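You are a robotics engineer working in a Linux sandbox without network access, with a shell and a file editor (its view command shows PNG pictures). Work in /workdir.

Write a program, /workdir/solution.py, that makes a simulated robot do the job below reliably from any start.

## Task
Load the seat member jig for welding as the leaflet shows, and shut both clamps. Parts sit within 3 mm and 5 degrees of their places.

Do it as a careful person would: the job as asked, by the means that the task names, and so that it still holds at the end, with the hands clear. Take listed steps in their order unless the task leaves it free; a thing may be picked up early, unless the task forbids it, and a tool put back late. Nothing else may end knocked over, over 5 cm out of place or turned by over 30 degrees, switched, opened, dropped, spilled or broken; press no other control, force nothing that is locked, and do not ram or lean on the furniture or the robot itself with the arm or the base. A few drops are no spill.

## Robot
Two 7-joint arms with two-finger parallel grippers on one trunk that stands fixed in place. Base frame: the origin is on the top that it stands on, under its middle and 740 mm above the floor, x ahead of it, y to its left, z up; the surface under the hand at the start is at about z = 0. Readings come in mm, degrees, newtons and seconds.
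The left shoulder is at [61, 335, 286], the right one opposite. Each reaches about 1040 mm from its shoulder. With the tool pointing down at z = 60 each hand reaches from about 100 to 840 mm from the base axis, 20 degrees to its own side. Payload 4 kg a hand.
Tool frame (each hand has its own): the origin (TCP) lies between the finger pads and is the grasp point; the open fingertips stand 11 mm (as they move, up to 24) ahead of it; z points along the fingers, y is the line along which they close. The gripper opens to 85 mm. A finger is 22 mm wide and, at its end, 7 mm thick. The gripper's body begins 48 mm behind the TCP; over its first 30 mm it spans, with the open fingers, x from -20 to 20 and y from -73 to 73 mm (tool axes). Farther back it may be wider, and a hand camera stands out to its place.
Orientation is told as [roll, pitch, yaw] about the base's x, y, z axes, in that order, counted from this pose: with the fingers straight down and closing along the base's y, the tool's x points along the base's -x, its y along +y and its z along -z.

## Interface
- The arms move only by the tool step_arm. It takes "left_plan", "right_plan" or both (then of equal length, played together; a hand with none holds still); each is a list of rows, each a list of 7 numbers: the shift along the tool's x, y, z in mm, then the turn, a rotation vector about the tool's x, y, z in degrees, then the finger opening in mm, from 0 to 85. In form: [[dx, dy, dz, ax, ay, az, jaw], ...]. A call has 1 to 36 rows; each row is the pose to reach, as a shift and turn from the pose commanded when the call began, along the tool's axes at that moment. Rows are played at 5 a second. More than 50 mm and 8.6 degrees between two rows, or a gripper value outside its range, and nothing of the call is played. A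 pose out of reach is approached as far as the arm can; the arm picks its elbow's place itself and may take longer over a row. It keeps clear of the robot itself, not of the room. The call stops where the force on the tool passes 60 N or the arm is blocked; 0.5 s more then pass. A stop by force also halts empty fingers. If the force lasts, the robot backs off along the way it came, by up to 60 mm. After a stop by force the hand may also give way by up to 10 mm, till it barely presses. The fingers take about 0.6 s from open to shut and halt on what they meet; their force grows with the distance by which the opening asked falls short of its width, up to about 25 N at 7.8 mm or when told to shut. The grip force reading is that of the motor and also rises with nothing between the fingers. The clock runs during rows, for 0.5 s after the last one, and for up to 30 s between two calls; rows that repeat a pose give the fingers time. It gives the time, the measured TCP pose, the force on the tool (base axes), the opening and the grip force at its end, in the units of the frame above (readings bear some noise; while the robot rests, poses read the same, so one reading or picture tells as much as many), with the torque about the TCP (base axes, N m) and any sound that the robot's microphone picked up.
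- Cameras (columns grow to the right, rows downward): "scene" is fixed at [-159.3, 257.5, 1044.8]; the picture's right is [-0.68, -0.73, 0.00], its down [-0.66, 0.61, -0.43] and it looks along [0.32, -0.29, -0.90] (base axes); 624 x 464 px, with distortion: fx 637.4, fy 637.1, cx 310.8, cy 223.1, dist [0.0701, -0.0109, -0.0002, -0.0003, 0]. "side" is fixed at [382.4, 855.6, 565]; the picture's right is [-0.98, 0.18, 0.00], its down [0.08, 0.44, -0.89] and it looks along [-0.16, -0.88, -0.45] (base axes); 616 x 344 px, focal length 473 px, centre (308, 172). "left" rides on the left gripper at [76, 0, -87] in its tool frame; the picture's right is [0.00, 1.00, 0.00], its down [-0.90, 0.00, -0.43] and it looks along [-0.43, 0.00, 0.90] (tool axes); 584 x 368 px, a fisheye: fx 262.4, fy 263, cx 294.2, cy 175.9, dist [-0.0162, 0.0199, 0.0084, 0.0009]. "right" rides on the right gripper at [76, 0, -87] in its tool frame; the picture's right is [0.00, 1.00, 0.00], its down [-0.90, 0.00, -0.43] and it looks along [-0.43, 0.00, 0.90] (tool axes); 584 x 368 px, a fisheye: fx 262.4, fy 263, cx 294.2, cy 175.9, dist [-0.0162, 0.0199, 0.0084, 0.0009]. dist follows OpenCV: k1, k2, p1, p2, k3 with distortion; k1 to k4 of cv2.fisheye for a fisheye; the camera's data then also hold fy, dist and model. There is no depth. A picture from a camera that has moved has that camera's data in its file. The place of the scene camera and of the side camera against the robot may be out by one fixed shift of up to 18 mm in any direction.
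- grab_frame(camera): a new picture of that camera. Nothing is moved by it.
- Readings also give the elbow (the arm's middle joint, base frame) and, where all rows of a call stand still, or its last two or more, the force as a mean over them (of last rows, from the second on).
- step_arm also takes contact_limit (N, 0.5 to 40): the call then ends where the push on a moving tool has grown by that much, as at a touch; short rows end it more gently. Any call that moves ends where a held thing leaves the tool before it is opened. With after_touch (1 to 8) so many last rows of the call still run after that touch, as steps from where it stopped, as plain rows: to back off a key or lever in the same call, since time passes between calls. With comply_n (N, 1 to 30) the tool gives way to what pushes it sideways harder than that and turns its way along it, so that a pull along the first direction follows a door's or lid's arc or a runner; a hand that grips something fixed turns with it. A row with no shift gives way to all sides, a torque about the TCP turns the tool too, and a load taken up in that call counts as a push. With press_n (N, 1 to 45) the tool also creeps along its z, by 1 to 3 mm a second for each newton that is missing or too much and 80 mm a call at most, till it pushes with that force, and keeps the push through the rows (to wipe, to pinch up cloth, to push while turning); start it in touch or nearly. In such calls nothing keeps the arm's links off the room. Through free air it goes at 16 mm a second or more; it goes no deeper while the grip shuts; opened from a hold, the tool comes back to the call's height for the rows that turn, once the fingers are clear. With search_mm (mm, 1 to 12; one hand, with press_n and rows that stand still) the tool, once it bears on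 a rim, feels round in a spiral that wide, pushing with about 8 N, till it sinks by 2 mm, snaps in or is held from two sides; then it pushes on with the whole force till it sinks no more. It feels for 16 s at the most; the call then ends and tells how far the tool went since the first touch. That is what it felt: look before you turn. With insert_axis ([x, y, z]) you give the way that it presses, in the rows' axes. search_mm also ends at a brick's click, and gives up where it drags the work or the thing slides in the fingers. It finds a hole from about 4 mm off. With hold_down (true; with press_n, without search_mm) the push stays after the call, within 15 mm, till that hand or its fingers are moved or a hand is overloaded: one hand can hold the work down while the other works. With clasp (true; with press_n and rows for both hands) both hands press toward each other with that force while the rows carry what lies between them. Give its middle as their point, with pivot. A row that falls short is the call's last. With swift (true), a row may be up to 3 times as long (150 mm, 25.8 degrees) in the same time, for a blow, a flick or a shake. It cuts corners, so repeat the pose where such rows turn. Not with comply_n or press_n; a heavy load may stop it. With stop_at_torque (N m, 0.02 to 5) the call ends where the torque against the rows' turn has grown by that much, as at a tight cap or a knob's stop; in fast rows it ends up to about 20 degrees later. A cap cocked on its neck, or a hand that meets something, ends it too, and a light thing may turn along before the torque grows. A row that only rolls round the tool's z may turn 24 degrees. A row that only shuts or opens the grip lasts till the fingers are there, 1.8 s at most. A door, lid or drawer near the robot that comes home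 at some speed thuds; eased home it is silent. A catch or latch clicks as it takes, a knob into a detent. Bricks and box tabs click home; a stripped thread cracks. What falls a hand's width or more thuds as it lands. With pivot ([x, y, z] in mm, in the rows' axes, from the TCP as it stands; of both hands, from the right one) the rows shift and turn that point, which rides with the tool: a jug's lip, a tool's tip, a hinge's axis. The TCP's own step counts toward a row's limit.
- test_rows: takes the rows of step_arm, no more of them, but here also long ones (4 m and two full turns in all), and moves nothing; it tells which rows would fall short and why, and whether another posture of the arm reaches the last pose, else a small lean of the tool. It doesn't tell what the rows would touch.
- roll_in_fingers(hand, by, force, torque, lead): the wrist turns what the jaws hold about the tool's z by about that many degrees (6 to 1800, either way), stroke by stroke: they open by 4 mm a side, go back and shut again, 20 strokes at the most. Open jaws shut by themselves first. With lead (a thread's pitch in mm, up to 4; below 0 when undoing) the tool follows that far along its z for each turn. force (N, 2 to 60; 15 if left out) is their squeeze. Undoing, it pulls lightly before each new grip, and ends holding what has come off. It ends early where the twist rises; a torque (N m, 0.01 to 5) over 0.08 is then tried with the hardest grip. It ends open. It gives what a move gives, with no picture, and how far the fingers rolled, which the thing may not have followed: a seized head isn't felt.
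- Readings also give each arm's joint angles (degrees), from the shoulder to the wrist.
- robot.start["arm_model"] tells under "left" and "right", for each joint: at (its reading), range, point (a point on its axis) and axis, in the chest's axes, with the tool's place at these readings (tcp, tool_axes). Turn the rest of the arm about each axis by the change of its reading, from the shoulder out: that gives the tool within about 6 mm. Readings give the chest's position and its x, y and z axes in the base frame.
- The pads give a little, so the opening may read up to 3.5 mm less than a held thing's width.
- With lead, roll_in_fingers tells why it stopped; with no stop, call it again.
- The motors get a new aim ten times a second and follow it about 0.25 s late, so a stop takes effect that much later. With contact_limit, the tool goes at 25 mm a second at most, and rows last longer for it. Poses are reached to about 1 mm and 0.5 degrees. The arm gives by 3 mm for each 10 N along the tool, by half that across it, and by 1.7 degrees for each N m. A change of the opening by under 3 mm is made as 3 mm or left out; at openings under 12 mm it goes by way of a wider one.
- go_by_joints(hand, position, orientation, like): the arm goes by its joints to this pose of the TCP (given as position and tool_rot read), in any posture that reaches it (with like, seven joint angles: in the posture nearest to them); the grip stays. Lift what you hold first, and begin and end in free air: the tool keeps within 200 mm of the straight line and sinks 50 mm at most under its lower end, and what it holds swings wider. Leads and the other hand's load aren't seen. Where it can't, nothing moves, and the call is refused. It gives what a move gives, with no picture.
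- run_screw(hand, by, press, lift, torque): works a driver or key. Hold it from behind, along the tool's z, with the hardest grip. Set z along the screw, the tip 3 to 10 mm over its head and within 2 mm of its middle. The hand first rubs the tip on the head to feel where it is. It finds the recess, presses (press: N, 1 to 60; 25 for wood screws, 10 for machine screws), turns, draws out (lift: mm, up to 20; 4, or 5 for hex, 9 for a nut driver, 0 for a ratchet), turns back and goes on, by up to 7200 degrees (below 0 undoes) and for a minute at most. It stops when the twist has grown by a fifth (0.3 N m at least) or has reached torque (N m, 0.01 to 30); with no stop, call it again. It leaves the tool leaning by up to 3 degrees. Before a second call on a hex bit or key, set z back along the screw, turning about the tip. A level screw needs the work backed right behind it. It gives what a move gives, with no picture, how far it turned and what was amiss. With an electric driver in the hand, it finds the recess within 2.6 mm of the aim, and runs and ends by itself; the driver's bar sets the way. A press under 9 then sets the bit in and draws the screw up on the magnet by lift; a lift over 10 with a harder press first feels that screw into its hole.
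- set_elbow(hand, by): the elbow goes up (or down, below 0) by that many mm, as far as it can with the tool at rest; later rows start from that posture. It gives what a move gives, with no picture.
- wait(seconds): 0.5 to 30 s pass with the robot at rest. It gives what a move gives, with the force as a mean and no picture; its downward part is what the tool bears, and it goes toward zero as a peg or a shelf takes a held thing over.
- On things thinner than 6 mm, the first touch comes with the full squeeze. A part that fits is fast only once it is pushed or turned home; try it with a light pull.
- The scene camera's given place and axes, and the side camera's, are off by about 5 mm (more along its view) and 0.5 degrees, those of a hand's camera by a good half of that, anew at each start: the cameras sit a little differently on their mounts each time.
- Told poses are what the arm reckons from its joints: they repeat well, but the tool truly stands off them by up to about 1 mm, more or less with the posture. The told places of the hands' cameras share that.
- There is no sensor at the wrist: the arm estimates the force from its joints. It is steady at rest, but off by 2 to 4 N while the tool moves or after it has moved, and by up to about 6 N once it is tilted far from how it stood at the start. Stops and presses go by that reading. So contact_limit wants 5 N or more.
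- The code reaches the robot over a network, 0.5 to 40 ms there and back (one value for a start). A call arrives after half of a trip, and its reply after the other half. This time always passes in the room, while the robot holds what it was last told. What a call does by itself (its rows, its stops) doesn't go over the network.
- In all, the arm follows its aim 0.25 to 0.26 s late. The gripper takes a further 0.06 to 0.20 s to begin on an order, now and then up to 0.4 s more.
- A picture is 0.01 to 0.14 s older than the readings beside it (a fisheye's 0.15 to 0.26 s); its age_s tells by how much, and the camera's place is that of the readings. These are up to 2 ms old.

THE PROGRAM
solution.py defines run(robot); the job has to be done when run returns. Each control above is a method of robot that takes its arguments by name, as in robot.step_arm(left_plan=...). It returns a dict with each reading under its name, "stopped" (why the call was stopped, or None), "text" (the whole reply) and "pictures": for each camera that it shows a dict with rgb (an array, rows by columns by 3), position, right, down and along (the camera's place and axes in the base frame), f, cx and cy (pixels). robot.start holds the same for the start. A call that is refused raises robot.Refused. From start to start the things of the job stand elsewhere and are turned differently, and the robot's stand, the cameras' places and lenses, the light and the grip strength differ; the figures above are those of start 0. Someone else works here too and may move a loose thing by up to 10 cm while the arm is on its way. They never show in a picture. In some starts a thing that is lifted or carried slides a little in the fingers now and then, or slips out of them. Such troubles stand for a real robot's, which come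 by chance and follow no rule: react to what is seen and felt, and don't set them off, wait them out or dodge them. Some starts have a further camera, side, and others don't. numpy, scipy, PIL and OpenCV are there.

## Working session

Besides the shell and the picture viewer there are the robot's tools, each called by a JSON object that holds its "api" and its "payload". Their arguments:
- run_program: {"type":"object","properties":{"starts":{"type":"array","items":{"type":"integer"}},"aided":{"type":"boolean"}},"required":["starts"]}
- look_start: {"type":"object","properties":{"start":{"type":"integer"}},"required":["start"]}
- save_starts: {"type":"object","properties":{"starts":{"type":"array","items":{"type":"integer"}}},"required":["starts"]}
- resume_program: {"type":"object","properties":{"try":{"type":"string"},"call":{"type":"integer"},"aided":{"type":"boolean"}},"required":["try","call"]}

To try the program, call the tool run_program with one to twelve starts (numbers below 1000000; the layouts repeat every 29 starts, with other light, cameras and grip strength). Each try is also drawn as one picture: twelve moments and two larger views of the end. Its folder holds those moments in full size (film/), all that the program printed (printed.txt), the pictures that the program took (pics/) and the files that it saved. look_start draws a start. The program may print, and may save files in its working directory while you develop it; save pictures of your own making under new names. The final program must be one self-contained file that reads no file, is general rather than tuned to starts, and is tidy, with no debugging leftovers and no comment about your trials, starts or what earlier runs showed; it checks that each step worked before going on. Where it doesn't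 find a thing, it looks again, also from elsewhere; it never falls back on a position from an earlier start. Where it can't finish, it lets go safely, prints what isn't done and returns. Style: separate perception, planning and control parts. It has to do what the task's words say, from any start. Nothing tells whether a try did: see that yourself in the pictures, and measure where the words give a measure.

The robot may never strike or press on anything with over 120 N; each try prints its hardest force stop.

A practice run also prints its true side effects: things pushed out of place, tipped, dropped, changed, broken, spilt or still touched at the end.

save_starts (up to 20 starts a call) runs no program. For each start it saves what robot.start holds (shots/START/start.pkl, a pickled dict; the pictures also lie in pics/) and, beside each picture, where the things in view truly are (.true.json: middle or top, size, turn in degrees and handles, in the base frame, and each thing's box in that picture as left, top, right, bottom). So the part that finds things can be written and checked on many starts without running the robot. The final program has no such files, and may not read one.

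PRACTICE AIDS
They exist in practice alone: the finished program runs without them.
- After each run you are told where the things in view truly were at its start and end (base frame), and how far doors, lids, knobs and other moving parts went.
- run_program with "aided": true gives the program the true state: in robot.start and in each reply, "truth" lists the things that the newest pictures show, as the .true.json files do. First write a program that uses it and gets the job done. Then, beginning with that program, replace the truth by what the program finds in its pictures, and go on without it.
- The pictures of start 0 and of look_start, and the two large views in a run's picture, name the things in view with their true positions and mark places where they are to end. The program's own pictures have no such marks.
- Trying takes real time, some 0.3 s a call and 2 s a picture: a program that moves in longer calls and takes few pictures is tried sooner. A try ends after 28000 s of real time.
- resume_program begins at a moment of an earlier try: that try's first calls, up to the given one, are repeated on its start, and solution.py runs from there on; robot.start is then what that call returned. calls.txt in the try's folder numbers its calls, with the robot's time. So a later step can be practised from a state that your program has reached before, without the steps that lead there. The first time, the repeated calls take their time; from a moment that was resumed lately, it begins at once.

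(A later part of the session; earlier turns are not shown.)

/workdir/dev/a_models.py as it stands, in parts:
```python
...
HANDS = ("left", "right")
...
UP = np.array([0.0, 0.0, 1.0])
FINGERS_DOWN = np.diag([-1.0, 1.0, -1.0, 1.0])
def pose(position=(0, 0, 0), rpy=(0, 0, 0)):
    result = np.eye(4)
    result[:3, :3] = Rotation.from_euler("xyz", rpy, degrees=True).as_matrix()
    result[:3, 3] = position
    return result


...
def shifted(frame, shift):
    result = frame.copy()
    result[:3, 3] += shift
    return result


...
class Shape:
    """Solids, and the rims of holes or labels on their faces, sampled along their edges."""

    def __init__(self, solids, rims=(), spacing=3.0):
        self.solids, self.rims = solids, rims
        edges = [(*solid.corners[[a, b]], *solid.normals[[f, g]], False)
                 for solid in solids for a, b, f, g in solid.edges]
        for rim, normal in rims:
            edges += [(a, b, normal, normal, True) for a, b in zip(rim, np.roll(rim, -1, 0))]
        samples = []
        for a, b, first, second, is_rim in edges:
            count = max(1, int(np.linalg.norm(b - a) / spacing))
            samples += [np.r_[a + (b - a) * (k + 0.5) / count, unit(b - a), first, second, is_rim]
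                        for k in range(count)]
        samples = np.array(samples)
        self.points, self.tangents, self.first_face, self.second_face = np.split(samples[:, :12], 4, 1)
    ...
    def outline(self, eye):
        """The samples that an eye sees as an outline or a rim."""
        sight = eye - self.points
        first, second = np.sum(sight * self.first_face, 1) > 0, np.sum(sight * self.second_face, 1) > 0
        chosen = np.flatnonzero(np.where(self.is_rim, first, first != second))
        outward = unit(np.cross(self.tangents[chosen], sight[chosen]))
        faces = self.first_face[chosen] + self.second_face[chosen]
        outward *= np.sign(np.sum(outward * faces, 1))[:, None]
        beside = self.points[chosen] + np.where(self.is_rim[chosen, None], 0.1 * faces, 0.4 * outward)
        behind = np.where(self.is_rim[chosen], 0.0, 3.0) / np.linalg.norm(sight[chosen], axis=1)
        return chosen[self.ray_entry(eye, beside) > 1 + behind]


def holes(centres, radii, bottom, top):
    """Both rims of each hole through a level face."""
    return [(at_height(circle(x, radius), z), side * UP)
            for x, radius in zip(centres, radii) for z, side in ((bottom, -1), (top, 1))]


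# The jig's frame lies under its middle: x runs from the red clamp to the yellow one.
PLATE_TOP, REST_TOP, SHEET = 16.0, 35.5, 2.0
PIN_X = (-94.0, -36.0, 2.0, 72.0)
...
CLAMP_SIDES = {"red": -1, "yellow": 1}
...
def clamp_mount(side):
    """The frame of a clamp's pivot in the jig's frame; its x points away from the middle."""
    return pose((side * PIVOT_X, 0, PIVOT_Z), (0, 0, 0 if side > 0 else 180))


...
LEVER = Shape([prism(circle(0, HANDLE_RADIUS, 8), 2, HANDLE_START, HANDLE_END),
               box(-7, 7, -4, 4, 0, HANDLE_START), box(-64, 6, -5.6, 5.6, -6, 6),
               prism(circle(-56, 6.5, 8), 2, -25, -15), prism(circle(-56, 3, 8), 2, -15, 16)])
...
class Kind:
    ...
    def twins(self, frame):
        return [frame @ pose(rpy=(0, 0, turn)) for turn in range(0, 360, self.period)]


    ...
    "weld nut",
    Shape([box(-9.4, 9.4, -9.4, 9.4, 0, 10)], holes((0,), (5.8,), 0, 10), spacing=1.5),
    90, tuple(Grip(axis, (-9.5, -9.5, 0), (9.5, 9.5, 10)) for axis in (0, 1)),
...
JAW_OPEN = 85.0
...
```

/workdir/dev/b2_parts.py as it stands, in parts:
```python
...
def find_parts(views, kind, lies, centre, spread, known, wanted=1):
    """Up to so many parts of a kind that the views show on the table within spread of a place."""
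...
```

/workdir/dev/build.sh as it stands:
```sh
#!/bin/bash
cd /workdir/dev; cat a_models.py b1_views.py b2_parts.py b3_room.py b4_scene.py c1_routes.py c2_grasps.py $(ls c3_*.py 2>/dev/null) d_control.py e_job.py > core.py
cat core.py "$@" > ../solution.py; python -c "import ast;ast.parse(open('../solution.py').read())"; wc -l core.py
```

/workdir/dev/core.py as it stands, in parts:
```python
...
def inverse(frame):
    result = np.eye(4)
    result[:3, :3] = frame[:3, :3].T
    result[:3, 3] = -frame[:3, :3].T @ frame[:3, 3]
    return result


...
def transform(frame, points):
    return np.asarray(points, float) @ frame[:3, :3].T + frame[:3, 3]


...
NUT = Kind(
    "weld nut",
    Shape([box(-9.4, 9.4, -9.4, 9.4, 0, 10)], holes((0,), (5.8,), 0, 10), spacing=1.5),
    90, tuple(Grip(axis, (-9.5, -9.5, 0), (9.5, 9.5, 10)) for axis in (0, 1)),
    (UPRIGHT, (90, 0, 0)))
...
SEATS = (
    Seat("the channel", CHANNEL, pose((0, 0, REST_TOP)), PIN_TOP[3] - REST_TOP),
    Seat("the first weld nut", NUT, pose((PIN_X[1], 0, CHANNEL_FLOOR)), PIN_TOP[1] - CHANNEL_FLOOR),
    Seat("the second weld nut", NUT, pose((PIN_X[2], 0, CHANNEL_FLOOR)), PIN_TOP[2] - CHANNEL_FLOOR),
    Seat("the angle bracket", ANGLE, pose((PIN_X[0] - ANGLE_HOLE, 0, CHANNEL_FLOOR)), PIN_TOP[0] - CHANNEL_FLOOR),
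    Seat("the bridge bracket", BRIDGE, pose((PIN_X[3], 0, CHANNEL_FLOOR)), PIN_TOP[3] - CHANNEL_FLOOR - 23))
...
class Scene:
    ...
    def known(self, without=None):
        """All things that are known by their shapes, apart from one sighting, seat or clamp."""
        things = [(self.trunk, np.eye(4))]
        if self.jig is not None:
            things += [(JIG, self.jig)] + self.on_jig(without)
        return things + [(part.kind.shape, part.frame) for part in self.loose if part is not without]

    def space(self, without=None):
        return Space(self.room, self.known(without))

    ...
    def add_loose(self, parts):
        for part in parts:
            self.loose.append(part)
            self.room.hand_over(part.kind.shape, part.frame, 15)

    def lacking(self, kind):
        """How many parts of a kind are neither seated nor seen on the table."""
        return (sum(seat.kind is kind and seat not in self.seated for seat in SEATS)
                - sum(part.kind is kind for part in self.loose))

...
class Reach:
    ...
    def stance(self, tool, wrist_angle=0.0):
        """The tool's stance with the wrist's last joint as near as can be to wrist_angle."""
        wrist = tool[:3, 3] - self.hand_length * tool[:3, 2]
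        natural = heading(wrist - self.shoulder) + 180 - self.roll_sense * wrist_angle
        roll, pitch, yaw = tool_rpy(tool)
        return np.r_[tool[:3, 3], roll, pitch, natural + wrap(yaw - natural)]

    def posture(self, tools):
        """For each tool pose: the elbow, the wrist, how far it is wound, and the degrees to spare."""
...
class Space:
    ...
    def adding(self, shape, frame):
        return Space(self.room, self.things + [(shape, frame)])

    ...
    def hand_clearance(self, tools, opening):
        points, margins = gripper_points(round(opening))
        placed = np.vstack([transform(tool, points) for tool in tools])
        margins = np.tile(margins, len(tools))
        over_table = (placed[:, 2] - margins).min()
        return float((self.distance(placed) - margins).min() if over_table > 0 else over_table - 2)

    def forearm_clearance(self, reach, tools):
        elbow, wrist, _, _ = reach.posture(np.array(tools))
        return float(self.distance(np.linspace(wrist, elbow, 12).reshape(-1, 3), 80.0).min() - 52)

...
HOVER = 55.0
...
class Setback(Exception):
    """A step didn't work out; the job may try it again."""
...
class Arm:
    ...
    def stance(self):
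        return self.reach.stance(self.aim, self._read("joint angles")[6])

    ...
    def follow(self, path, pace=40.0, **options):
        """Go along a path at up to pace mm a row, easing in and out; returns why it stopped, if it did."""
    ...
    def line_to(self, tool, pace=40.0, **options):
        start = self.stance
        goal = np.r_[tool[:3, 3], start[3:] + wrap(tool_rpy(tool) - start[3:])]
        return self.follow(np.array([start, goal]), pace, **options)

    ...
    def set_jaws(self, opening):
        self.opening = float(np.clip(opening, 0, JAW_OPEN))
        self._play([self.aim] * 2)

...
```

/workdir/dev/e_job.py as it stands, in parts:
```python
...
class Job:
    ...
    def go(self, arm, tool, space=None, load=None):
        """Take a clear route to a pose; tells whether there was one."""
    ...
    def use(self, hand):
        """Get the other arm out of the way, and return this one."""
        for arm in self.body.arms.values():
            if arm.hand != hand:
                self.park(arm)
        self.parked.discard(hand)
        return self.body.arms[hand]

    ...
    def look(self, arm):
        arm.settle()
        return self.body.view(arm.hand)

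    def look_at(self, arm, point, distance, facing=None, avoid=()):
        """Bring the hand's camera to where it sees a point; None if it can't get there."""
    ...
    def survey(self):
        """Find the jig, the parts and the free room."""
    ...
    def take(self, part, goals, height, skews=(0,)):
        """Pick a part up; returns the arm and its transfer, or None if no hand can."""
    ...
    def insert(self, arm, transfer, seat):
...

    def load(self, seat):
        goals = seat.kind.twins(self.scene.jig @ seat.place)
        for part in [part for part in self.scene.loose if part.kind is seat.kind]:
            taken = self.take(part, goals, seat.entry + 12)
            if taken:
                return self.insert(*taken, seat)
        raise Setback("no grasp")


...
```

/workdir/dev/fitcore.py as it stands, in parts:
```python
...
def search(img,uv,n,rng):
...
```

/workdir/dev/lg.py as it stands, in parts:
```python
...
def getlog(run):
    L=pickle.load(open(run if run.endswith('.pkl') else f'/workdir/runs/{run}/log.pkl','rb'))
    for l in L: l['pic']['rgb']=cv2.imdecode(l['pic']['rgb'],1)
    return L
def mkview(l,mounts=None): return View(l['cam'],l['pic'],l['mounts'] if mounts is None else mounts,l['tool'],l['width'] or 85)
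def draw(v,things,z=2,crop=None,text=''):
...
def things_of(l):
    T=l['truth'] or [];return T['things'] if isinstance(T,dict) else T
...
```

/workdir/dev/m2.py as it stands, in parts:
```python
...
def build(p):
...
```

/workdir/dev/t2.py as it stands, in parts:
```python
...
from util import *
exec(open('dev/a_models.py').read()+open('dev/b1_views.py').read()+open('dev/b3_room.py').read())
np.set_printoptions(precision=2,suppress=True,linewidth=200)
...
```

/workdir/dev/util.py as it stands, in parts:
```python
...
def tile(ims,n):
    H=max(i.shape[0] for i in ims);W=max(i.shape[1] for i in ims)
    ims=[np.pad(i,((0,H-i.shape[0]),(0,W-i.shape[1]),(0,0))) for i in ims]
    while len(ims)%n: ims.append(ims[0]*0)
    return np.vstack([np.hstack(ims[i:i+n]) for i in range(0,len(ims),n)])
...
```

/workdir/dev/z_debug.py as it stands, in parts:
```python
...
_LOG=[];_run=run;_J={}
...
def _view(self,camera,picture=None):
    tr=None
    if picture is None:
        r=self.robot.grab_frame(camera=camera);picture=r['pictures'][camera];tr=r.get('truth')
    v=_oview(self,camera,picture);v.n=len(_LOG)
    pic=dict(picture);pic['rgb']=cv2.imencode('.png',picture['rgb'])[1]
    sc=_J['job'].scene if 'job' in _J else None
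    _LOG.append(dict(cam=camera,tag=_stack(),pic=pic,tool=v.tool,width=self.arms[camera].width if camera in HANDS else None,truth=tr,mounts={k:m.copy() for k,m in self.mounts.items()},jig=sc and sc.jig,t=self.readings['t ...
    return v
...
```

```bash
cd /workdir
ls runs runs/010_start1; cat runs/010_start1/printed.txt | cut -c1-220 | head -50; python dev/lg.py 010_start1 1 13 14 15 18 19 20 23 24 25 28 29 30
```

```text
runs:
004_start0
005_start1
006_start1
007_start0
007_start1
008_start12
008_start13
008_start2
008_start21
008_start25
008_start28
008_start3
008_start4
009_start1
010_start1

runs/010_start1:
calls.txt
film
film.png
log.pkl
pics
printed.txt
solution.py
  t=23 survey/look_at/raise_elbow left ['hand', 'by'] [240.6 225.3 323.3] [  0.   0. 135.] F [-0.3  0.3  0.6] w 85.1 
  #12 confirm channel [-0.2 -0.2  0.  -0.   0.  -0.1] 0.92
  t=76 load/take/line_to left ['contact_limit'] [490.1 243.3  20.8] [   0.1   -0.2 -120.5] F [-0.7  0.3  0.3] w 80.5 
  t=77 load/take/set_jaws left [] [489.3 243.1  21.2] [  -0.2   -0.2 -120.5] F [-1.   1.   1.9] w 58.0 
  #13 held channel change [ 1.7  0.5 -0.1 -0.4 -0.7 -0.1] support 0.76
  #14 held channel change [-0.6  0.   5.2  0.   0.3  0.1] support 0.91
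  t=93 load/insert/line_to left ['contact_limit'] [434.3 412.6  62.5] [  -0.1    0.2 -135.1] F [-1.5  2.5  0.8] w 58.0 
  t=96 load/insert/set_jaws left [] [433.8 412.2  62.5] [  -0.2    0.4 -135.1] F [-0.3  1.5  0.7] w 65.5 
  #17 confirm weld nut [-0.4 -0.3 -0.   0.  -0.   1. ] 0.65
  t=111 load/take/line_to left ['contact_limit'] [319.3 180.2  26.7] [  -0.1   -6.  -168.7] F [ 0.  -0.7  0.8] w 40.9 
  t=112 load/take/set_jaws left [] [319.3 180.2  26.7] [  -0.1   -6.  -168.7] F [-0.2 -0.9  0.8] w 18.7 
  #18 held weld nut change [ 1.6  0.1  0.8 -0.1 -6.   0. ] support 0.7
  #19 held weld nut change [-0.9  0.2  1.1 -0.2 -0.2  0. ] support 0.8
  t=126 load/insert/line_to left ['contact_limit'] [407.9 386.2  66. ] [  -0.1   -0.1 -134.6] F [-2.4 -1.1  3.2] w 18.7 
  t=129 load/insert/set_jaws left [] [407.9 386.5  66.1] [   0.    -0.1 -134.5] F [-0.3  1.   0.1] w 25.9 
  #22 confirm weld nut [-0.4  0.4 -0.   0.   0.   2.7] 0.51
  t=144 load/take/line_to left ['contact_limit'] [415.9   8.5  25.8] [  0.   -0.1 155.3] F [0.2 0.8 0. ] w 41.2 
  t=145 load/take/set_jaws left [] [415.9   8.5  25.8] [  0.   -0.1 155.3] F [0.1 0.7 0.1] w 19.3 
  #23 held weld nut change [-3.6  0.  -0.1 -0.   8.6  0. ] support 0.69
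  #24 held weld nut change [ 1.4  0.1  6.2 -0.1 -8.9 -0. ] support 0.75
  t=160 load/insert/line_to left ['contact_limit'] [437.5 415.9  67.4] [   0.     0.1 -134.9] F [-3.1 -2.   0.7] w 18.7 
  t=163 load/insert/set_jaws left [] [438.2 416.9  67.4] [   0.     0.4 -134.9] F [0.4 1.8 0.9] w 26.5 
  #27 confirm angle bracket [-0.2 -0.1  0.   0.  -0.  -0. ] 0.7
  t=180 load/take/line_to left ['contact_limit'] [243.5  95.2  43.2] [  0.1   0.1 -95.7] F [0.5 0.9 0. ] w 23.2 
  t=181 load/take/set_jaws left [] [243.8  95.5  43.1] [ -0.1  -0.2 -95.7] F [-1.4  1.2  0.7] w 3.2 
  #28 held angle bracket change [-0.2  0.1 -0.7 -0.1  0.7 -0.1] support 0.83
  #29 held angle bracket change [-0.5 -0.  -0.2  0.2  0.8  0.1] support 0.75
  t=200 load/insert/line_to left ['contact_limit'] [386.  364.2  81.9] [ -0.1  -1.1 135.1] F [-2.9 -0.5  6.9] w 3.2 
  t=203 load/insert/set_jaws left [] [386.  364.2  81.9] [ -0.1  -1.2 135. ] F [-0.3  0.3  0.1] w 12.8 
  #32 confirm bridge bracket [-0.6  0.3 -0.   0.  -0.   0. ] 0.7
  t=214 load/take/line_to left ['contact_limit'] [697.1 468.2  26.5] [  0.2   0.2 136. ] F [-1.1  1.3 -0.3] w 68.4 
  t=216 load/take/set_jaws left [] [697.  468.2  26.4] [  0.2   0.2 136. ] F [-0.8  0.6 -0.8] w 48.1 
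  #33 held bridge bracket change [ 1.2  0.2 -0.8  0.1 -0.5 -0.1] support 0.75
  t=225 load/insert/go/travel left [] [518.9 435.7  96.8] [  0.    0.8 135. ] F [-0.6 -0.6 -0.3] w 0.0 stopped in row 8 (left hand): the held thing left the tool; the commanded pose is now the measured one
Traceback (most recent call last):
  File "solution.py", line 1598, in run
    try: _run(robot)
         ~~~~^^^^^^^
  File "solution.py", line 1545, in run
    job.load(seat)
    ~~~~~~~~^^^^^^
  File "solution.py", line 1537, in load
    return self.insert(*taken, seat)
           ~~~~~~~~~~~^^^^^^^^^^^^^^
  File "solution.py", line 1520, in insert
    if not self.go(arm, shifted(transfer.goal, (seat.entry + 12) * UP) @ inverse(load.held), load=load):
           ~~~~~~~^^^^^^^^^^^^^^^^^^^^^^^^^^^^^^^^^^^^^^^^^^^^^^^^^^^^^^^^^^^^^^^^^^^^^^^^^^^^^^^^^^^^^
  File "solution.py", line 1379, in go
    arm.travel(route, 40.0 if load is None else 25.0)
    ~~~~~~~~~~^^^^^^^^^^^^^^^^^^^^^^^^^^^^^^^^^^^^^^^
```

View /workdir/pics/a.png

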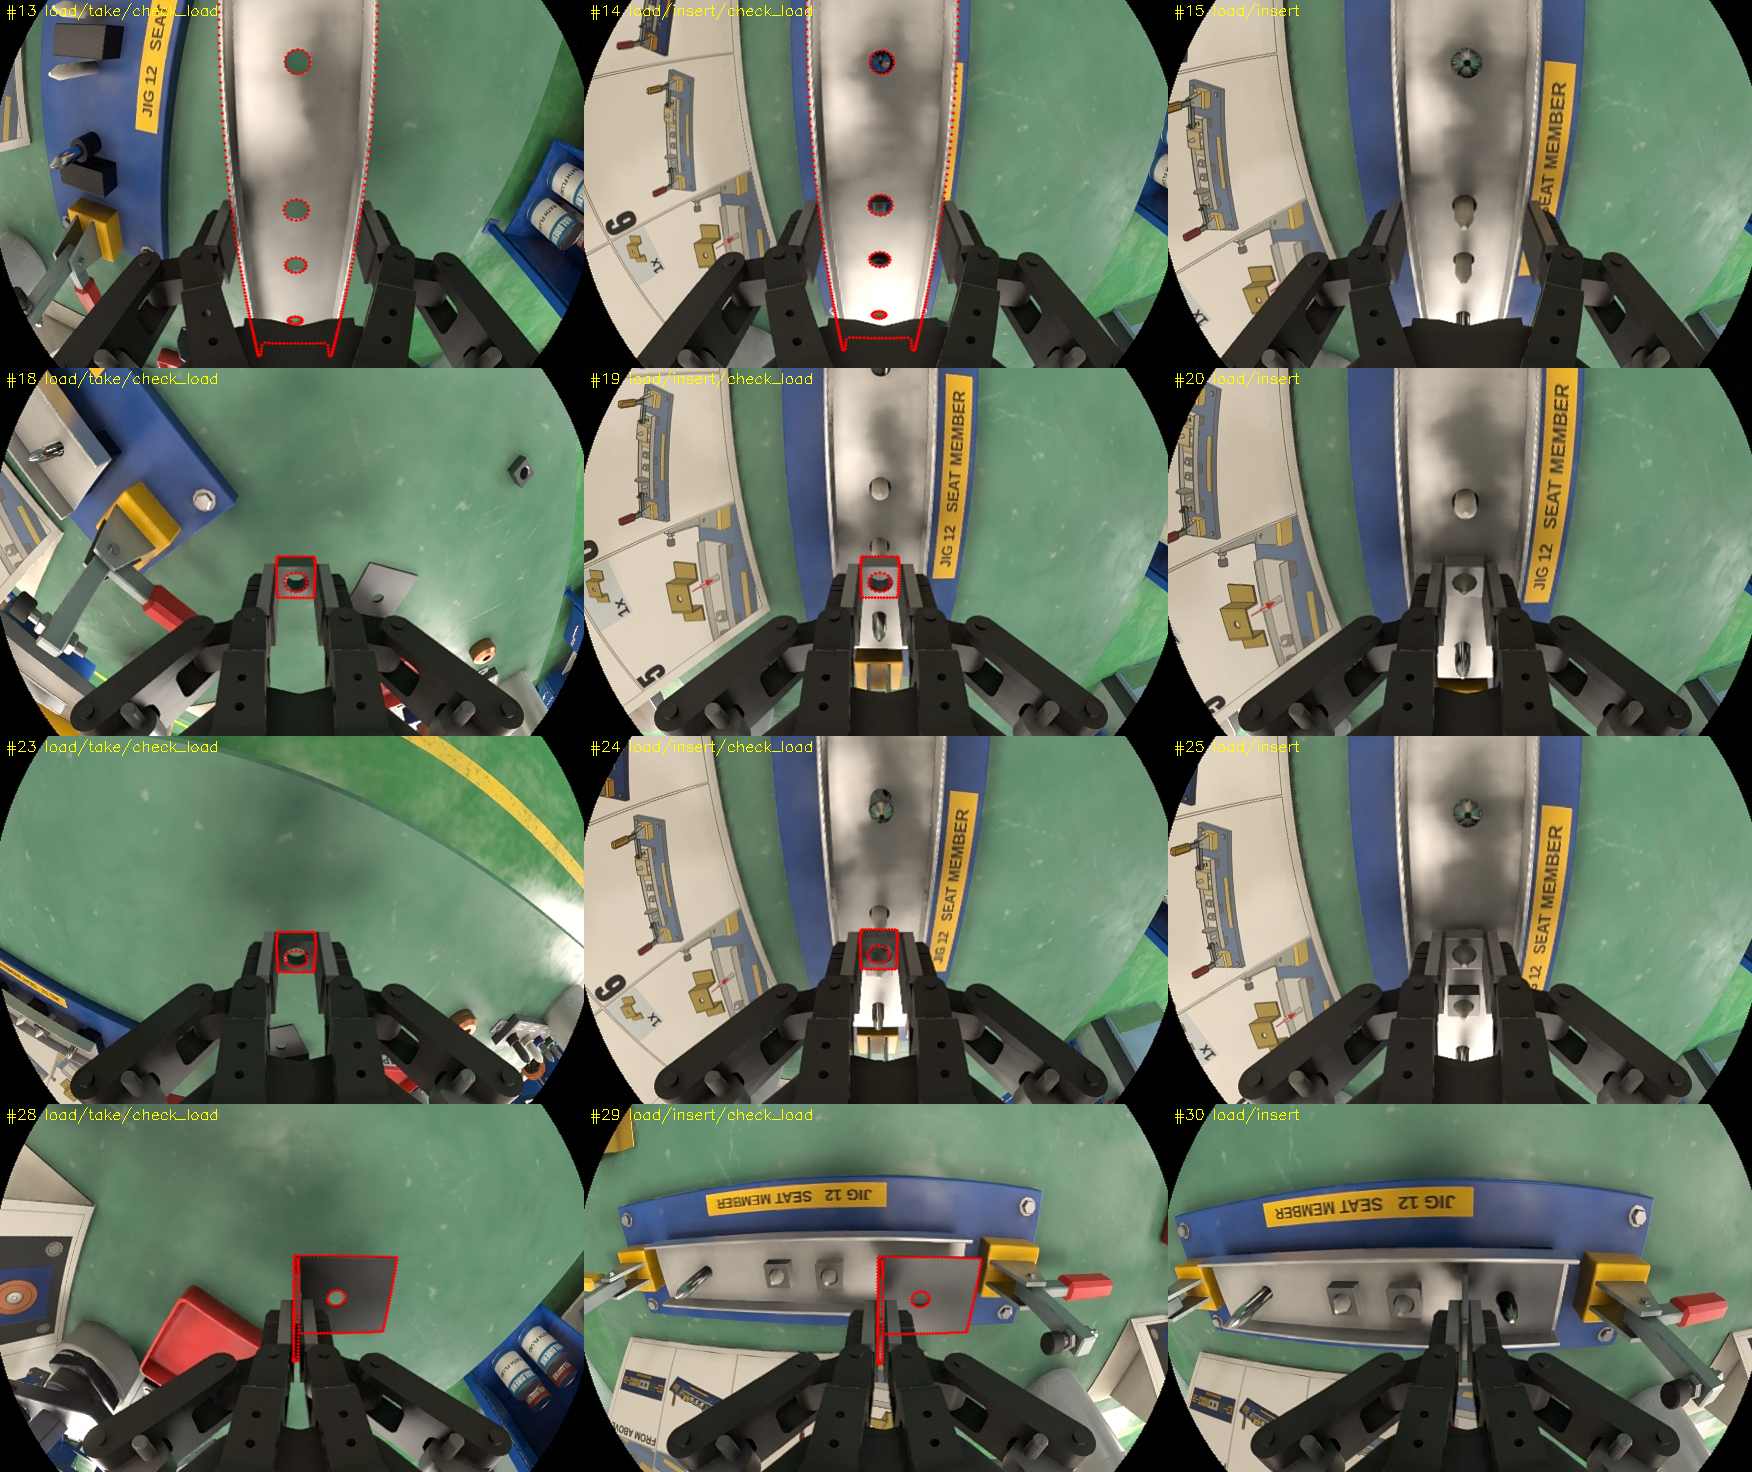

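```bash
cd /workdir; cat > dev/t9.py <<'EOF'
import sys;sys.path.insert(0,'dev')
exec(open('dev/lg.py').read().split("\nif __name__")[0])
L=getlog('010_start1');ims=[]
for n in (17,18,19,21,22,23,24,26):
    l=L[n];v=mkview(l)
    f=l['seen'] if 'seen' in l else l['tool']@l['held1'] if 'held1' in l else l['jig']@SEATS[1 if n==21 else 2].place
    ims.append(draw(v,[],6,(f[:3,3],200,200),f'#{n}'))
    ims.append(draw(v,[(NUT.shape,f)]+([(NUT.shape,l['tool']@l['held0'])] if 'held0' in l else []),6,(f[:3,3],200,200)))
    print(n,[(t['centre'],t['yaw'],t['tilt'],transform(inverse(l['tool']),t['centre']).round(1)) for t in things_of(l) if 'nut' in t['name']], 'held1' in l and transform(l['held1'],NUT.shape.middle))
cv2.imwrite('pics/a.png',tile(ims,4))
EOF
python dev/t9.py
```

```text
17 [([415.0, 9.0, 5.0], 65.0, 0, array([ 64.1, 187. ,  69.9])), ([320.0, 181.0, 5.0], -169.0, 0, array([ 2.3,  0.6, 76.7]))] False
18 [([415.0, 9.0, 5.0], 65.0, 0, array([ 63.1, 186.6,  75.3])), ([325.0, 181.0, 65.0], -169.0, 0, array([ 2.6,  0.2, 21.7]))] [ 2.35  0.1  22.46]
19 [([415.0, 9.0, 5.0], 65.0, 0, array([-261.5,  273. ,   91.3])), ([410.0, 388.0, 76.0], -135.0, 6, array([ 2.1,  0.4, 21.7]))] [ 1.31  0.34 23.55]
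21 [([415.0, 9.0, 5.0], 65.0, 0, array([-265.1,  270.3,  105.1])), ([410.0, 388.0, 43.0], -135.0, 0, array([ 1.7,  1. , 67.1]))] False
22 [([415.0, 9.0, 5.0], 65.0, 0, array([-2.1,  0.8, 75.3])), ([410.0, 388.0, 43.0], -135.0, 0, array([-181.4, -333.3,   38.4]))] False
23 [([415.0, 9.0, 65.0], 65.0, 1, array([-2. ,  0.1, 20.6])), ([410.0, 388.0, 43.0], -135.0, 0, array([-164.9, -342.2,   42.9]))] [-1.23  0.01 20.53]
24 [([437.0, 415.0, 72.0], 135.0, 8, array([-0.5,  0.4, 23.2])), ([410.0, 388.0, 43.0], -135.0, 0, array([-34. ,   0.4,  57.6]))] [-2.95  0.1  26.26]
26 [([437.0, 415.0, 43.0], 135.0, 0, array([-2.8,  0.3, 70.3])), ([410.0, 388.0, 43.0], -135.0, 0, array([-41. ,   0.3,  70. ]))] False
```

View /workdir/pics/a.png

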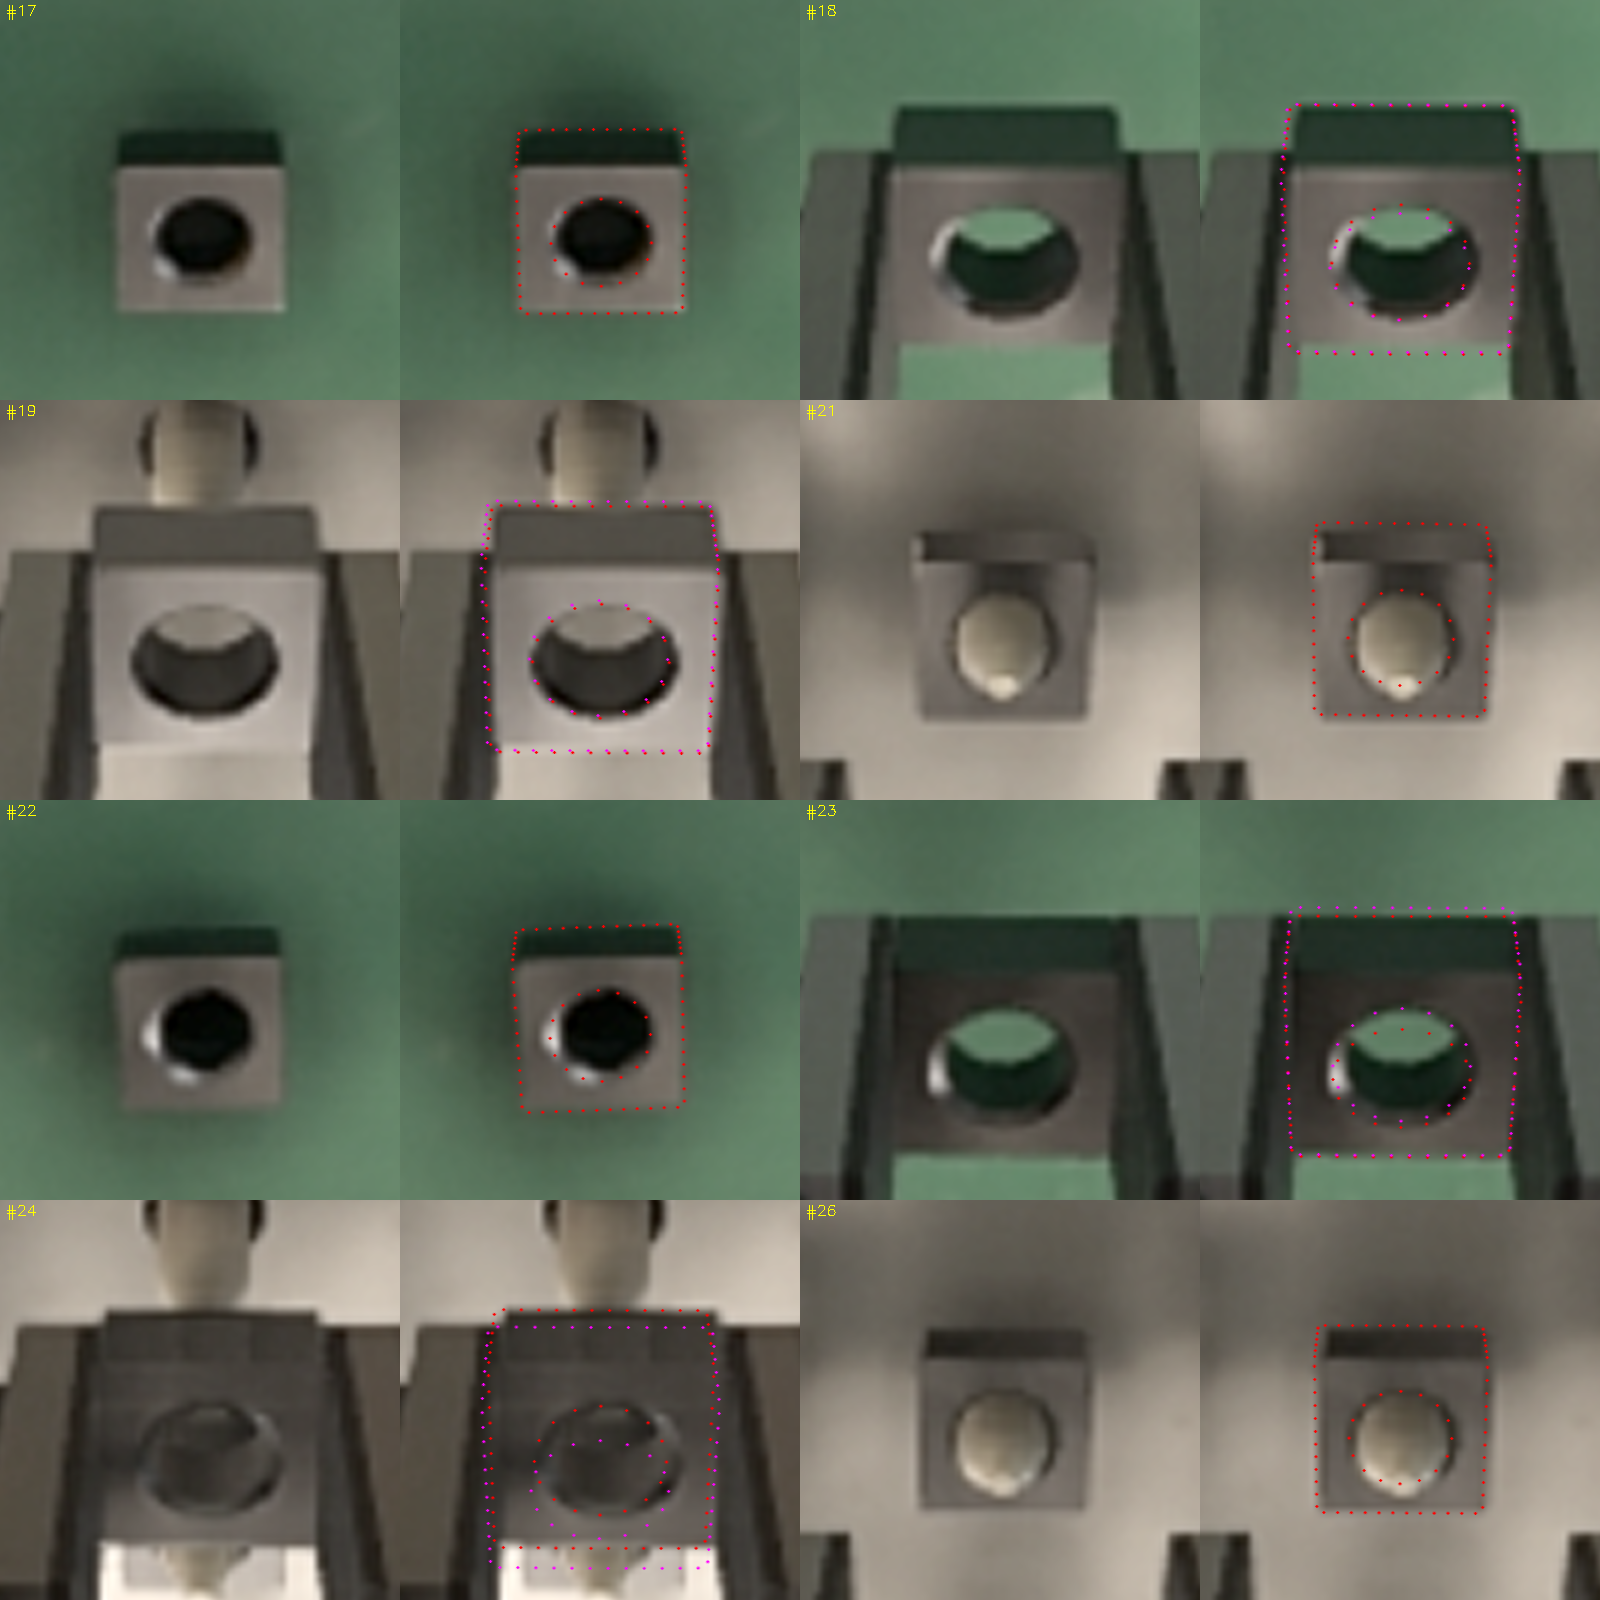

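```bash
cd /workdir; python - <<'EOF'
p='dev/a_models.py';s=open(p).read()
s=s.replace("PLATE_TOP, REST_TOP, SHEET = 16.0, 35.5, 2.0","PLATE_TOP, REST_TOP, SHEET = 16.0, 36.0, 2.0")
s=s.replace('''    """Solids, and the rims of holes or labels on their faces, sampled along their edges."""

    def __init__(self, solids, rims=(), spacing=3.0):
        self.solids, self.rims = solids, rims''','''    """Solids, and the rims of holes or labels on their faces, sampled along their edges.

    With creases, the edges between two visible faces count as part of its outline.
    """

    def __init__(self, solids, rims=(), spacing=3.0, creases=False):
        self.solids, self.creases = solids, creases''')
s=s.replace('''        chosen = np.flatnonzero(np.where(self.is_rim, first, first != second))
''','''        if self.creases:
            return np.flatnonzero(first | second)
        chosen = np.flatnonzero(np.where(self.is_rim, first, first != second))
''')
s=s.replace("holes((0,), (5.8,), 0, 10), spacing=1.5)","holes((0,), (6.0,), 0, 10), spacing=1.5, creases=True)")
open(p,'w').write(s)
EOF
cat > dev/c3_clamps.py <<'EOF'


HANDLE_GRIP, HANDLE_GAP = 78.0, 42.0


@dataclass
class Stroke:
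    """How a hand swings a clamp's handle: it grips along the pivot's axis, and leans less or more on the way."""
    mount: np.ndarray
    start: float
    leans: tuple
    turn: int

    def tool(self, angle):
        lean = np.interp(angle, (0, self.start), self.leans[::-1])
        tool = self.mount @ pose(rpy=(0, lean, 0)) @ pose(rpy=(0, 0, self.turn)) @ FINGERS_DOWN
        tool[:3, 3] = transform(self.mount @ pose(rpy=(0, angle, 0)), HANDLE_GRIP * UP) - 11 * tool[:3, 2]
        return tool

    def backed_off(self, angle):
        tool = self.tool(angle)
        return shifted(tool, -HOVER * tool[:3, 2])

    def path(self, reach, first, last):
        angles = np.linspace(first, last, int(abs(first - last) / 4) + 2)
        path = np.array([reach.stance(self.tool(angle)) for angle in angles])
        path[:, 5] = np.unwrap(path[:, 5], period=360)
        return path


def strokes(reach, space, mount, start):
    """An arm's ways to swing a handle from this angle till it is shut, as (cost, stroke), best first."""
    options, angles = [], np.linspace(start, 0, 7)
    for first, last, turn in itertools.product(range(-40, 41, 10), range(-40, 41, 10), (0, 180)):
        stroke = Stroke(mount, start, (first, last), turn)
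        tools = [stroke.backed_off(start)] + [stroke.tool(angle) for angle in angles] + [stroke.backed_off(0)]
        _, _, wound, spare = reach.posture(np.array(tools))
        if spare.min() > 1 and abs(np.diff(wound)).max() < 90:
            cost = (abs(first - 10) + abs(last) + max(0, last - first)) / 10 + max(0, 14 - spare.min()) / 3
            options.append((cost + abs(wound).max() / 150, stroke, tools))
    for cost, stroke, tools in sorted(options, key=lambda option: option[0]):
        levers = [mount @ pose(rpy=(0, angle, 0)) for angle in (start, *angles, 0)]
        if space.forearm_clearance(reach, tools) > 0 and all(
                space.adding(LEVER, lever).hand_clearance([tool], HANDLE_GAP) > 0 for tool, lever in zip(tools, levers)):
            yield cost, stroke
EOF
python - <<'EOF'
p='/workdir/dev/e_job.py';s=open(p).read()
a=s.index("    def load(self, seat):")
s=s[:a]+'''    def search(self, kind, place):
        """Look for a part round the place where it was last known to be."""
        views = []
        arm = self.use(next((hand for hand in HANDS if hand not in self.parked), "left"))
        for _ in range(3):
            view = self.look_at(arm, place * (1, 1, 0), 330, avoid=[view.eye for view in views])
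            if view:
                views.append(view)
                self.scene.add_loose(find_parts(views, kind, kind.lies, place, 200, self.scene.known()))
                if self.scene.lacking(kind) <= 0:
                    return

    def load(self, seat):
        goals = seat.kind.twins(self.scene.jig @ seat.place)
        for _ in range(4):
            for part in [part for part in self.scene.loose if part.kind is seat.kind]:
                try:
                    taken = self.take(part, goals, seat.entry + 12)
                    if taken:
                        return self.insert(*taken, seat)
                except Setback as setback:
                    print(setback)
                    arm = self.body.arms[next(hand for hand in HANDS if hand not in self.parked)]
                    place = arm.tool[:3, 3]
                    arm.set_jaws(JAW_OPEN if arm.aim[2, 3] > 90 else arm.opening + 8)
                    arm.line_to(shifted(arm.aim, 60 * UP))
                    self.search(seat.kind, place)
                    break
        raise Setback("no grasp")

    def shut(self, clamp):
        mount, plans = self.scene.jig @ clamp_mount(CLAMP_SIDES[clamp]), []
        for arm in self.body.arms.values():
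            options = strokes(arm.reach, self.scene.space(clamp), mount, self.scene.clamps[clamp])
            first = next(options, None)
            if first:
                plans.append((first[0] + 2 * (arm.hand in self.parked), arm.hand, first[1]))
        _, hand, stroke = min(plans)
        print(hand, stroke.leans, stroke.turn)
        arm = self.use(hand)
        arm.opening = HANDLE_GAP
        self.go(arm, stroke.backed_off(95))
        self.look(arm)
        arm.line_to(stroke.tool(95), 5, contact_limit=10)
        arm.set_jaws(0)
        angles = [95, 90, 75, 60, 45, 30, 20, 14, 10, 7, 4, 2, 0, -2, -4]
        for a, b in zip(angles, angles[1:]):
            stopped = arm.follow(stroke.path(arm.reach, a, b), 5, contact_limit=40)
            view = self.look(arm)
            print(b, inverse(mount)[:3, :3] @ arm.force, [(t["name"][:3], t["now"]) for t in _LOG[-1]["truth"] if "now" in t])
            if stopped:
                break
        arm.set_jaws(HANDLE_GAP)
        arm.line_to(stroke.backed_off(0), 10)
        self.scene.clamps[clamp] = 0.0
        self.look(arm)


def run(robot):
    job = Job(robot)
    job.survey()
    for seat in SEATS:
        job.load(seat)
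    for clamp in CLAMP_SIDES:
        job.shut(clamp)
    job.look_at(job.use("left"), job.scene.jig[:3, 3], 300)
'''
open(p,'w').write(s)
p='/workdir/dev/z_debug.py';s=open(p).read()
s=s.replace("tr=r.get('truth')\n","tr=r.get('truth');tr=tr['things'] if isinstance(tr,dict) else tr\n")
open(p,'w').write(s)
EOF
dev/build.sh z_debug.py;  python dev/t3.py 0 3 25 28 | grep nut
```

```text
1647 core.py
0 weld nut 0.5 0.70(-0.8,-0.1,-2.8) 0.50(-0.8,1.2,1.0)
3 weld nut 0.5 0.69(-0.5,-1.5,0.7) 0.59(-1.0,-1.0,1.2)
25 weld nut 0.5 0.66(1.4,-0.2,3.1) 0.63(1.6,0.1,2.7)
28 weld nut 0.5 0.67(0.5,0.1,1.0) 0.66(0.4,0.6,-2.4)
```

{"api": "run_program", "payload": {"starts": [2,13], "aided": true}}

```text
start 2: the program ran to its end; ended at 170 s after 111 calls; force stops 0; side effects: none; picture: runs/011_start2/film.png
truly, at the start (base frame, mm): pressed channel middle [572.0, 322.0, 8.0], turned 63.0 degrees; dark angle bracket middle [290.0, 172.0, 21.0], turned 141.0 degrees; gold bridge bracket middle [671.0, 604.0, 13.0], turned -159.0 degrees; large weld nut middle [424.0, 210.0, 5.0], turned -6.0 degrees; large weld nut middle [393.0, 161.0, 5.0], turned -34.0 degrees; leaflet middle [320.0, 582.0, 133.0], turned 49.0 degrees; red hold-down clamp middle [287.0, 265.0, 74.0], turned to 95.0 degrees (shut 0.0, open 95.0); copper crown middle [194.0, -110.0, 11.0], turned 45.0 degrees; yellow hold-down clamp middle [583.0, 561.0, 75.0], turned to 95.0 degrees (shut 0.0, open 95.0); red scrap tray middle [145.0, 11.0, 14.0], turned 45.0 degrees; burnt pin middle [100.0, -196.0, 35.0], turned 45.0 degrees
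truly, at the end (base frame, mm): pressed channel middle [435.0, 413.0, 44.0], turned 45.0 degrees; dark angle bracket middle [290.0, 172.0, 21.0], turned 141.0 degrees; gold bridge bracket middle [671.0, 604.0, 13.0], turned -159.0 degrees; large weld nut middle [409.0, 388.0, 43.0], turned 46.0 degrees; large weld nut middle [459.0, 279.0, 10.0], turned -144.0 degrees; red hold-down clamp middle [287.0, 265.0, 74.0], turned to 95.0 degrees (shut 0.0, open 95.0); leaflet middle [320.0, 582.0, 133.0], turned 49.0 degrees; yellow hold-down clamp middle [583.0, 561.0, 75.0], turned to 95.0 degrees (shut 0.0, open 95.0)
truly, parts that move: red hold-down clamp turns from 0 (shut) to 95 (open) degrees: 95 at the start, 95 to 95 on the way, 95 at the end; yellow hold-down clamp turns from 0 (shut) to 95 (open) degrees: 95 at the start, 95 to 95 on the way, 95 at the end
  t=49 survey/look_at/raise_elbow left ['hand', 'by'] [562.8 283.9 323. ] [ -0.1  -0.1 -45.1] F [0.3 0.  0.8] w 85.0 
  #12 confirm channel [ 0.4  1.2  0.  -0.  -0.  -0.1] 0.83
  t=92 load/take/line_to left ['contact_limit'] [572.2 321.6  21.9] [-0.3  0.  63.1] F [ 0.1 -0.6  1.9] w 80.3 
  t=93 load/take/set_jaws left [] [572.1 321.5  21.8] [-0.3  0.  63. ] F [-0.9 -0.9  1.4] w 58.1 
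  #13 held channel change [ 0.2  0.4 -0.8 -0.4 -0.3  0.2] support 0.75
  #14 held channel change [-0.1  0.  -0.8 -0.   0.2 -0.2] support 0.76
  t=109 load/insert/line_to left ['contact_limit'] [436.1 413.3  57.7] [-0.2  0.1 45. ] F [-1.3  0.6  5.1] w 58.1 
  t=112 load/insert/set_jaws left [] [436.1 413.3  57.7] [-0.2  0.1 44.9] F [0.3 0.7 1.7] w 65.5 
  #17 confirm weld nut [ 0.6  1.2 -0.  -0.  -0.  -0. ] 0.67
  t=126 load/take/line_to left ['contact_limit'] [393.6 162.1  25.5] [ 0.   0.1 57.1] F [-0.2 -0.9  1.8] w 41.0 
  t=127 load/take/set_jaws left [] [393.6 162.1  25.7] [ 0.   0.1 57.1] F [-0.3 -0.7  2.2] w 18.7 
  #18 held weld nut change [-0.8  0.1  1.5 -0.1  0.  -0. ] support 0.75
  t=134 load/insert/go/travel left [] [403.6 297.8  92.6] [ -0.1   0.  103.6] F [-0.3 -1.7  1.2] w 0.0 stopped in row 10 (left hand): the held thing left the tool; the commanded pose is now the measured one
the left hand was stopped on its way: stopped in row 10 (left hand): the held thing left the tool; the commanded pose is now the measured one
  t=136 load/set_jaws left [] [403.8 298.1  92.6] [ -0.1   0.  103.8] F [-0.3 -1.6  1.4] w 84.6 
  #20 confirm weld nut [ 0.6  0.7  0.  -0.  -0.   2.9] 0.53
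  t=150 load/take/line_to left ['contact_limit'] [423.4 210.9  25.7] [ 0.  -0.1 84.4] F [ 0.1 -0.9  1.9] w 41.3 
  t=152 load/take/set_jaws left [] [423.6 211.   26.6] [ 0.  -0.1 84.4] F [ 0.1 -1.2  1.2] w 18.7 
  #21 held weld nut change [-1.2  0.   4.2 -0.  -1.3  0. ] support 0.67
  #22 held weld nut change [-0.1  0.2  1.2 -0.2 -2.6 -0. ] support 0.71
  t=164 load/insert/line_to left ['contact_limit'] [407.3 390.   68.7] [  0.    3.6 135.2] F [-3.4  3.6  3.9] w 18.7 
  t=167 load/insert/set_jaws left [] [407.3 390.   68.4] [  0.    3.6 135.2] F [ 0.2 -0.5  2.5] w 26.5 
Traceback (most recent call last):
  File "solution.py", line 1700, in run
    try: _run(robot)
         ~~~~^^^^^^^
  File "solution.py", line 1644, in run
    job.load(seat)
    ~~~~~~~~^^^^^^
  File "solution.py", line 1610, in load
    raise Setback("no grasp")
<run_path>.Setback: no grasp
cpu 29

start 13: the program ran to its end; ended at 495 s after 343 calls; force stops 0; side effects: none; picture: runs/011_start13/film.png
truly, at the start (base frame, mm): pressed channel middle [151.0, 33.0, 8.0], turned -84.0 degrees; dark angle bracket middle [168.0, 212.0, 21.0], turned -4.0 degrees; gold bridge bracket middle [50.0, -217.0, 13.0], turned 71.0 degrees; large weld nut middle [82.0, 199.0, 5.0], turned -6.0 degrees; large weld nut middle [392.0, 335.0, 5.0], turned -60.0 degrees; leaflet middle [464.0, 640.0, 133.0], turned -90.0 degrees; leaflet middle [497.0, -41.0, 133.0], turned -89.0 degrees; yellow hold-down clamp middle [285.0, -209.0, 75.0], turned to 95.0 degrees (shut 0.0, open 95.0); red hold-down clamp middle [285.0, 210.0, 74.0], turned to 95.0 degrees (shut 0.0, open 95.0); red scrap tray middle [205.0, 490.0, 14.0], turned -90.0 degrees; burnt pin middle [91.0, 668.0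, 35.0], turned -90.0 degrees; white pin middle [91.0, 716.0, 35.0], turned -90.0 degrees; copper crown middle [85.0, 540.0, 11.0], turned -90.0 degrees
truly, at the end (base frame, mm): pressed channel middle [285.0, 0.0, 44.0], turned -90.0 degrees; dark angle bracket middle [285.0, 99.0, 60.0], turned -90.0 degrees; gold bridge bracket middle [285.0, -72.0, 51.0], turned 90.0 degrees; large weld nut middle [285.0, 36.0, 43.0], turned 0.0 degrees; large weld nut middle [285.0, -2.0, 43.0], turned 180.0 degrees; red hold-down clamp middle [285.0, 161.0, 103.0], turned to 0.2 degrees (shut 0.0, open 95.0); yellow hold-down clamp middle [285.0, -159.0, 102.0], turned to -0.0 degrees (shut 0.0, open 95.0); leaflet middle [497.0, -41.0, 133.0], turned -89.0 degrees
truly, parts that move: yellow hold-down clamp turns from 0 (shut) to 95 (open) degrees: 95 at the start, -0 to 95 on the way, -0 at the end; red hold-down clamp turns from 0 (shut) to 95 (open) degrees: 95 at the start, 0.2 to 95 on the way, 0.2 at the end
 ] [('red', 72.8)]
  t=422 shut right ['contact_limit'] [285.4 243.8 116.8] [  0.1  -5.6 -90.1] F [ 0.8  7.  -2.2] w 16.0 
60 [ 6.9 -0.8 -2.3] [('red', 54.3)]
  t=426 shut right ['contact_limit'] [285.3 230.5 134.5] [  0.   -4.1 -90. ] F [1.6 6.4 2. ] w 16.0 
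45 [ 6.3 -1.6  2.3] [('red', 35.7), ('yel', 95.0)]
  t=429 shut right ['contact_limit'] [285.3 211.4 147.8] [  0.1  -3.2 -89.9] F [0.  0.  3.4] w 16.0 
30 [-0.1 -0.   3.4] [('red', 15.5), ('yel', 95.0)]
  t=431 shut right ['contact_limit'] [286.3 199.7 149.6] [  0.   -2.6 -90. ] F [ 1.2 -0.1  1.3] w 0.0 stopped in row 5 (right hand): the held thing left the tool; the commanded pose is now the measured one heard: click
20 [ 0.2 -1.4  1.4] [('red', 0.2), ('yel', 95.0)]
  t=434 shut/set_jaws right [] [286.2 199.7 149.4] [ -0.1  -2.6 -90. ] F [1.4 0.2 1.3] w 42.4 
left (10, 0) 180
  t=457 shut/line_to left ['contact_limit'] [ 286.  -251.5   70.6] [ 0.1 -9.8 89.9] F [-0.4  0.2 -1. ] w 42.4 
  t=459 shut/set_jaws left [] [ 285.5 -251.6   70.4] [ 0.1 -9.8 90. ] F [-1.1  0.3 -1.1] w 16.0 
  t=460 shut left ['contact_limit'] [ 285.4 -252.4   76.6] [ 0. -9. 90.] F [-0.4 -0.8 -7.2] w 16.0 
90 [ 2.1 -0.2 -5.3] [('yel', 89.9), ('red', 0.2)]
  t=463 shut left ['contact_limit'] [ 285.4 -251.6   98.3] [-0.1 -7.5 90.2] F [ 1.1 -5.  -3.8] w 16.0 
75 [ 5.   1.3 -3.6] [('yel', 72.3), ('red', 0.2)]
  t=466 shut left ['contact_limit'] [ 285.2 -244.2  118. ] [-0.2 -5.9 90. ] F [-1.  -5.6 -1.8] w 16.0 
60 [ 5.5 -1.1 -1.9] [('yel', 54.7), ('red', 0.2)]
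  t=470 shut left ['contact_limit'] [ 285.3 -231.2  135.3] [ 0.1 -4.2 90.1] F [-0.7 -5.1  0.4] w 16.0 
45 [ 4.9 -0.8  0.2] [('yel', 37.0), ('red', 0.2)]
  t=473 shut left ['contact_limit'] [ 285.5 -213.5  148. ] [ 0.1 -3.  90.1] F [-0.2 -2.7  2. ] w 16.0 
30 [ 2.5 -0.2  2.2] [('yel', 18.7), ('red', 0.2)]
  t=476 shut left ['contact_limit'] [ 285.4 -197.5  153.6] [ 0.  -2.3 90.2] F [-1.4  5.4  5. ] w 16.0 
20 [-5.7 -1.4  4.7] [('yel', 4.7), ('red', 0.2)]
  t=478 shut left ['contact_limit'] [ 285.4 -192.2  154.6] [ 0.  -1.4 90.2] F [-0.4 -0.7  3.9] w 16.0  heard: click
14 [0.6 0.1 4.1] [('yel', 0.2), ('red', 0.2)]
  t=481 shut left ['contact_limit'] [ 285.5 -191.4  154.9] [-0.1 -0.5 90.1] F [  2.1 -11.   -0.8] w 16.0 
10 [11.   2.1 -0.7] [('yel', -0.0), ('red', 0.2)]
  t=484 shut/set_jaws left [] [ 285.5 -191.4  154.8] [-0.1 -0.4 90.1] F [ 0.7 -0.1 -0.5] w 42.4 
  t=494 look_at/raise_elbow left ['hand', 'by'] [285.6   2.7 214.4] [ 0.4  0.  15. ] F [-1.1  1.4  0.5] w 42.4 
cpu 43
```

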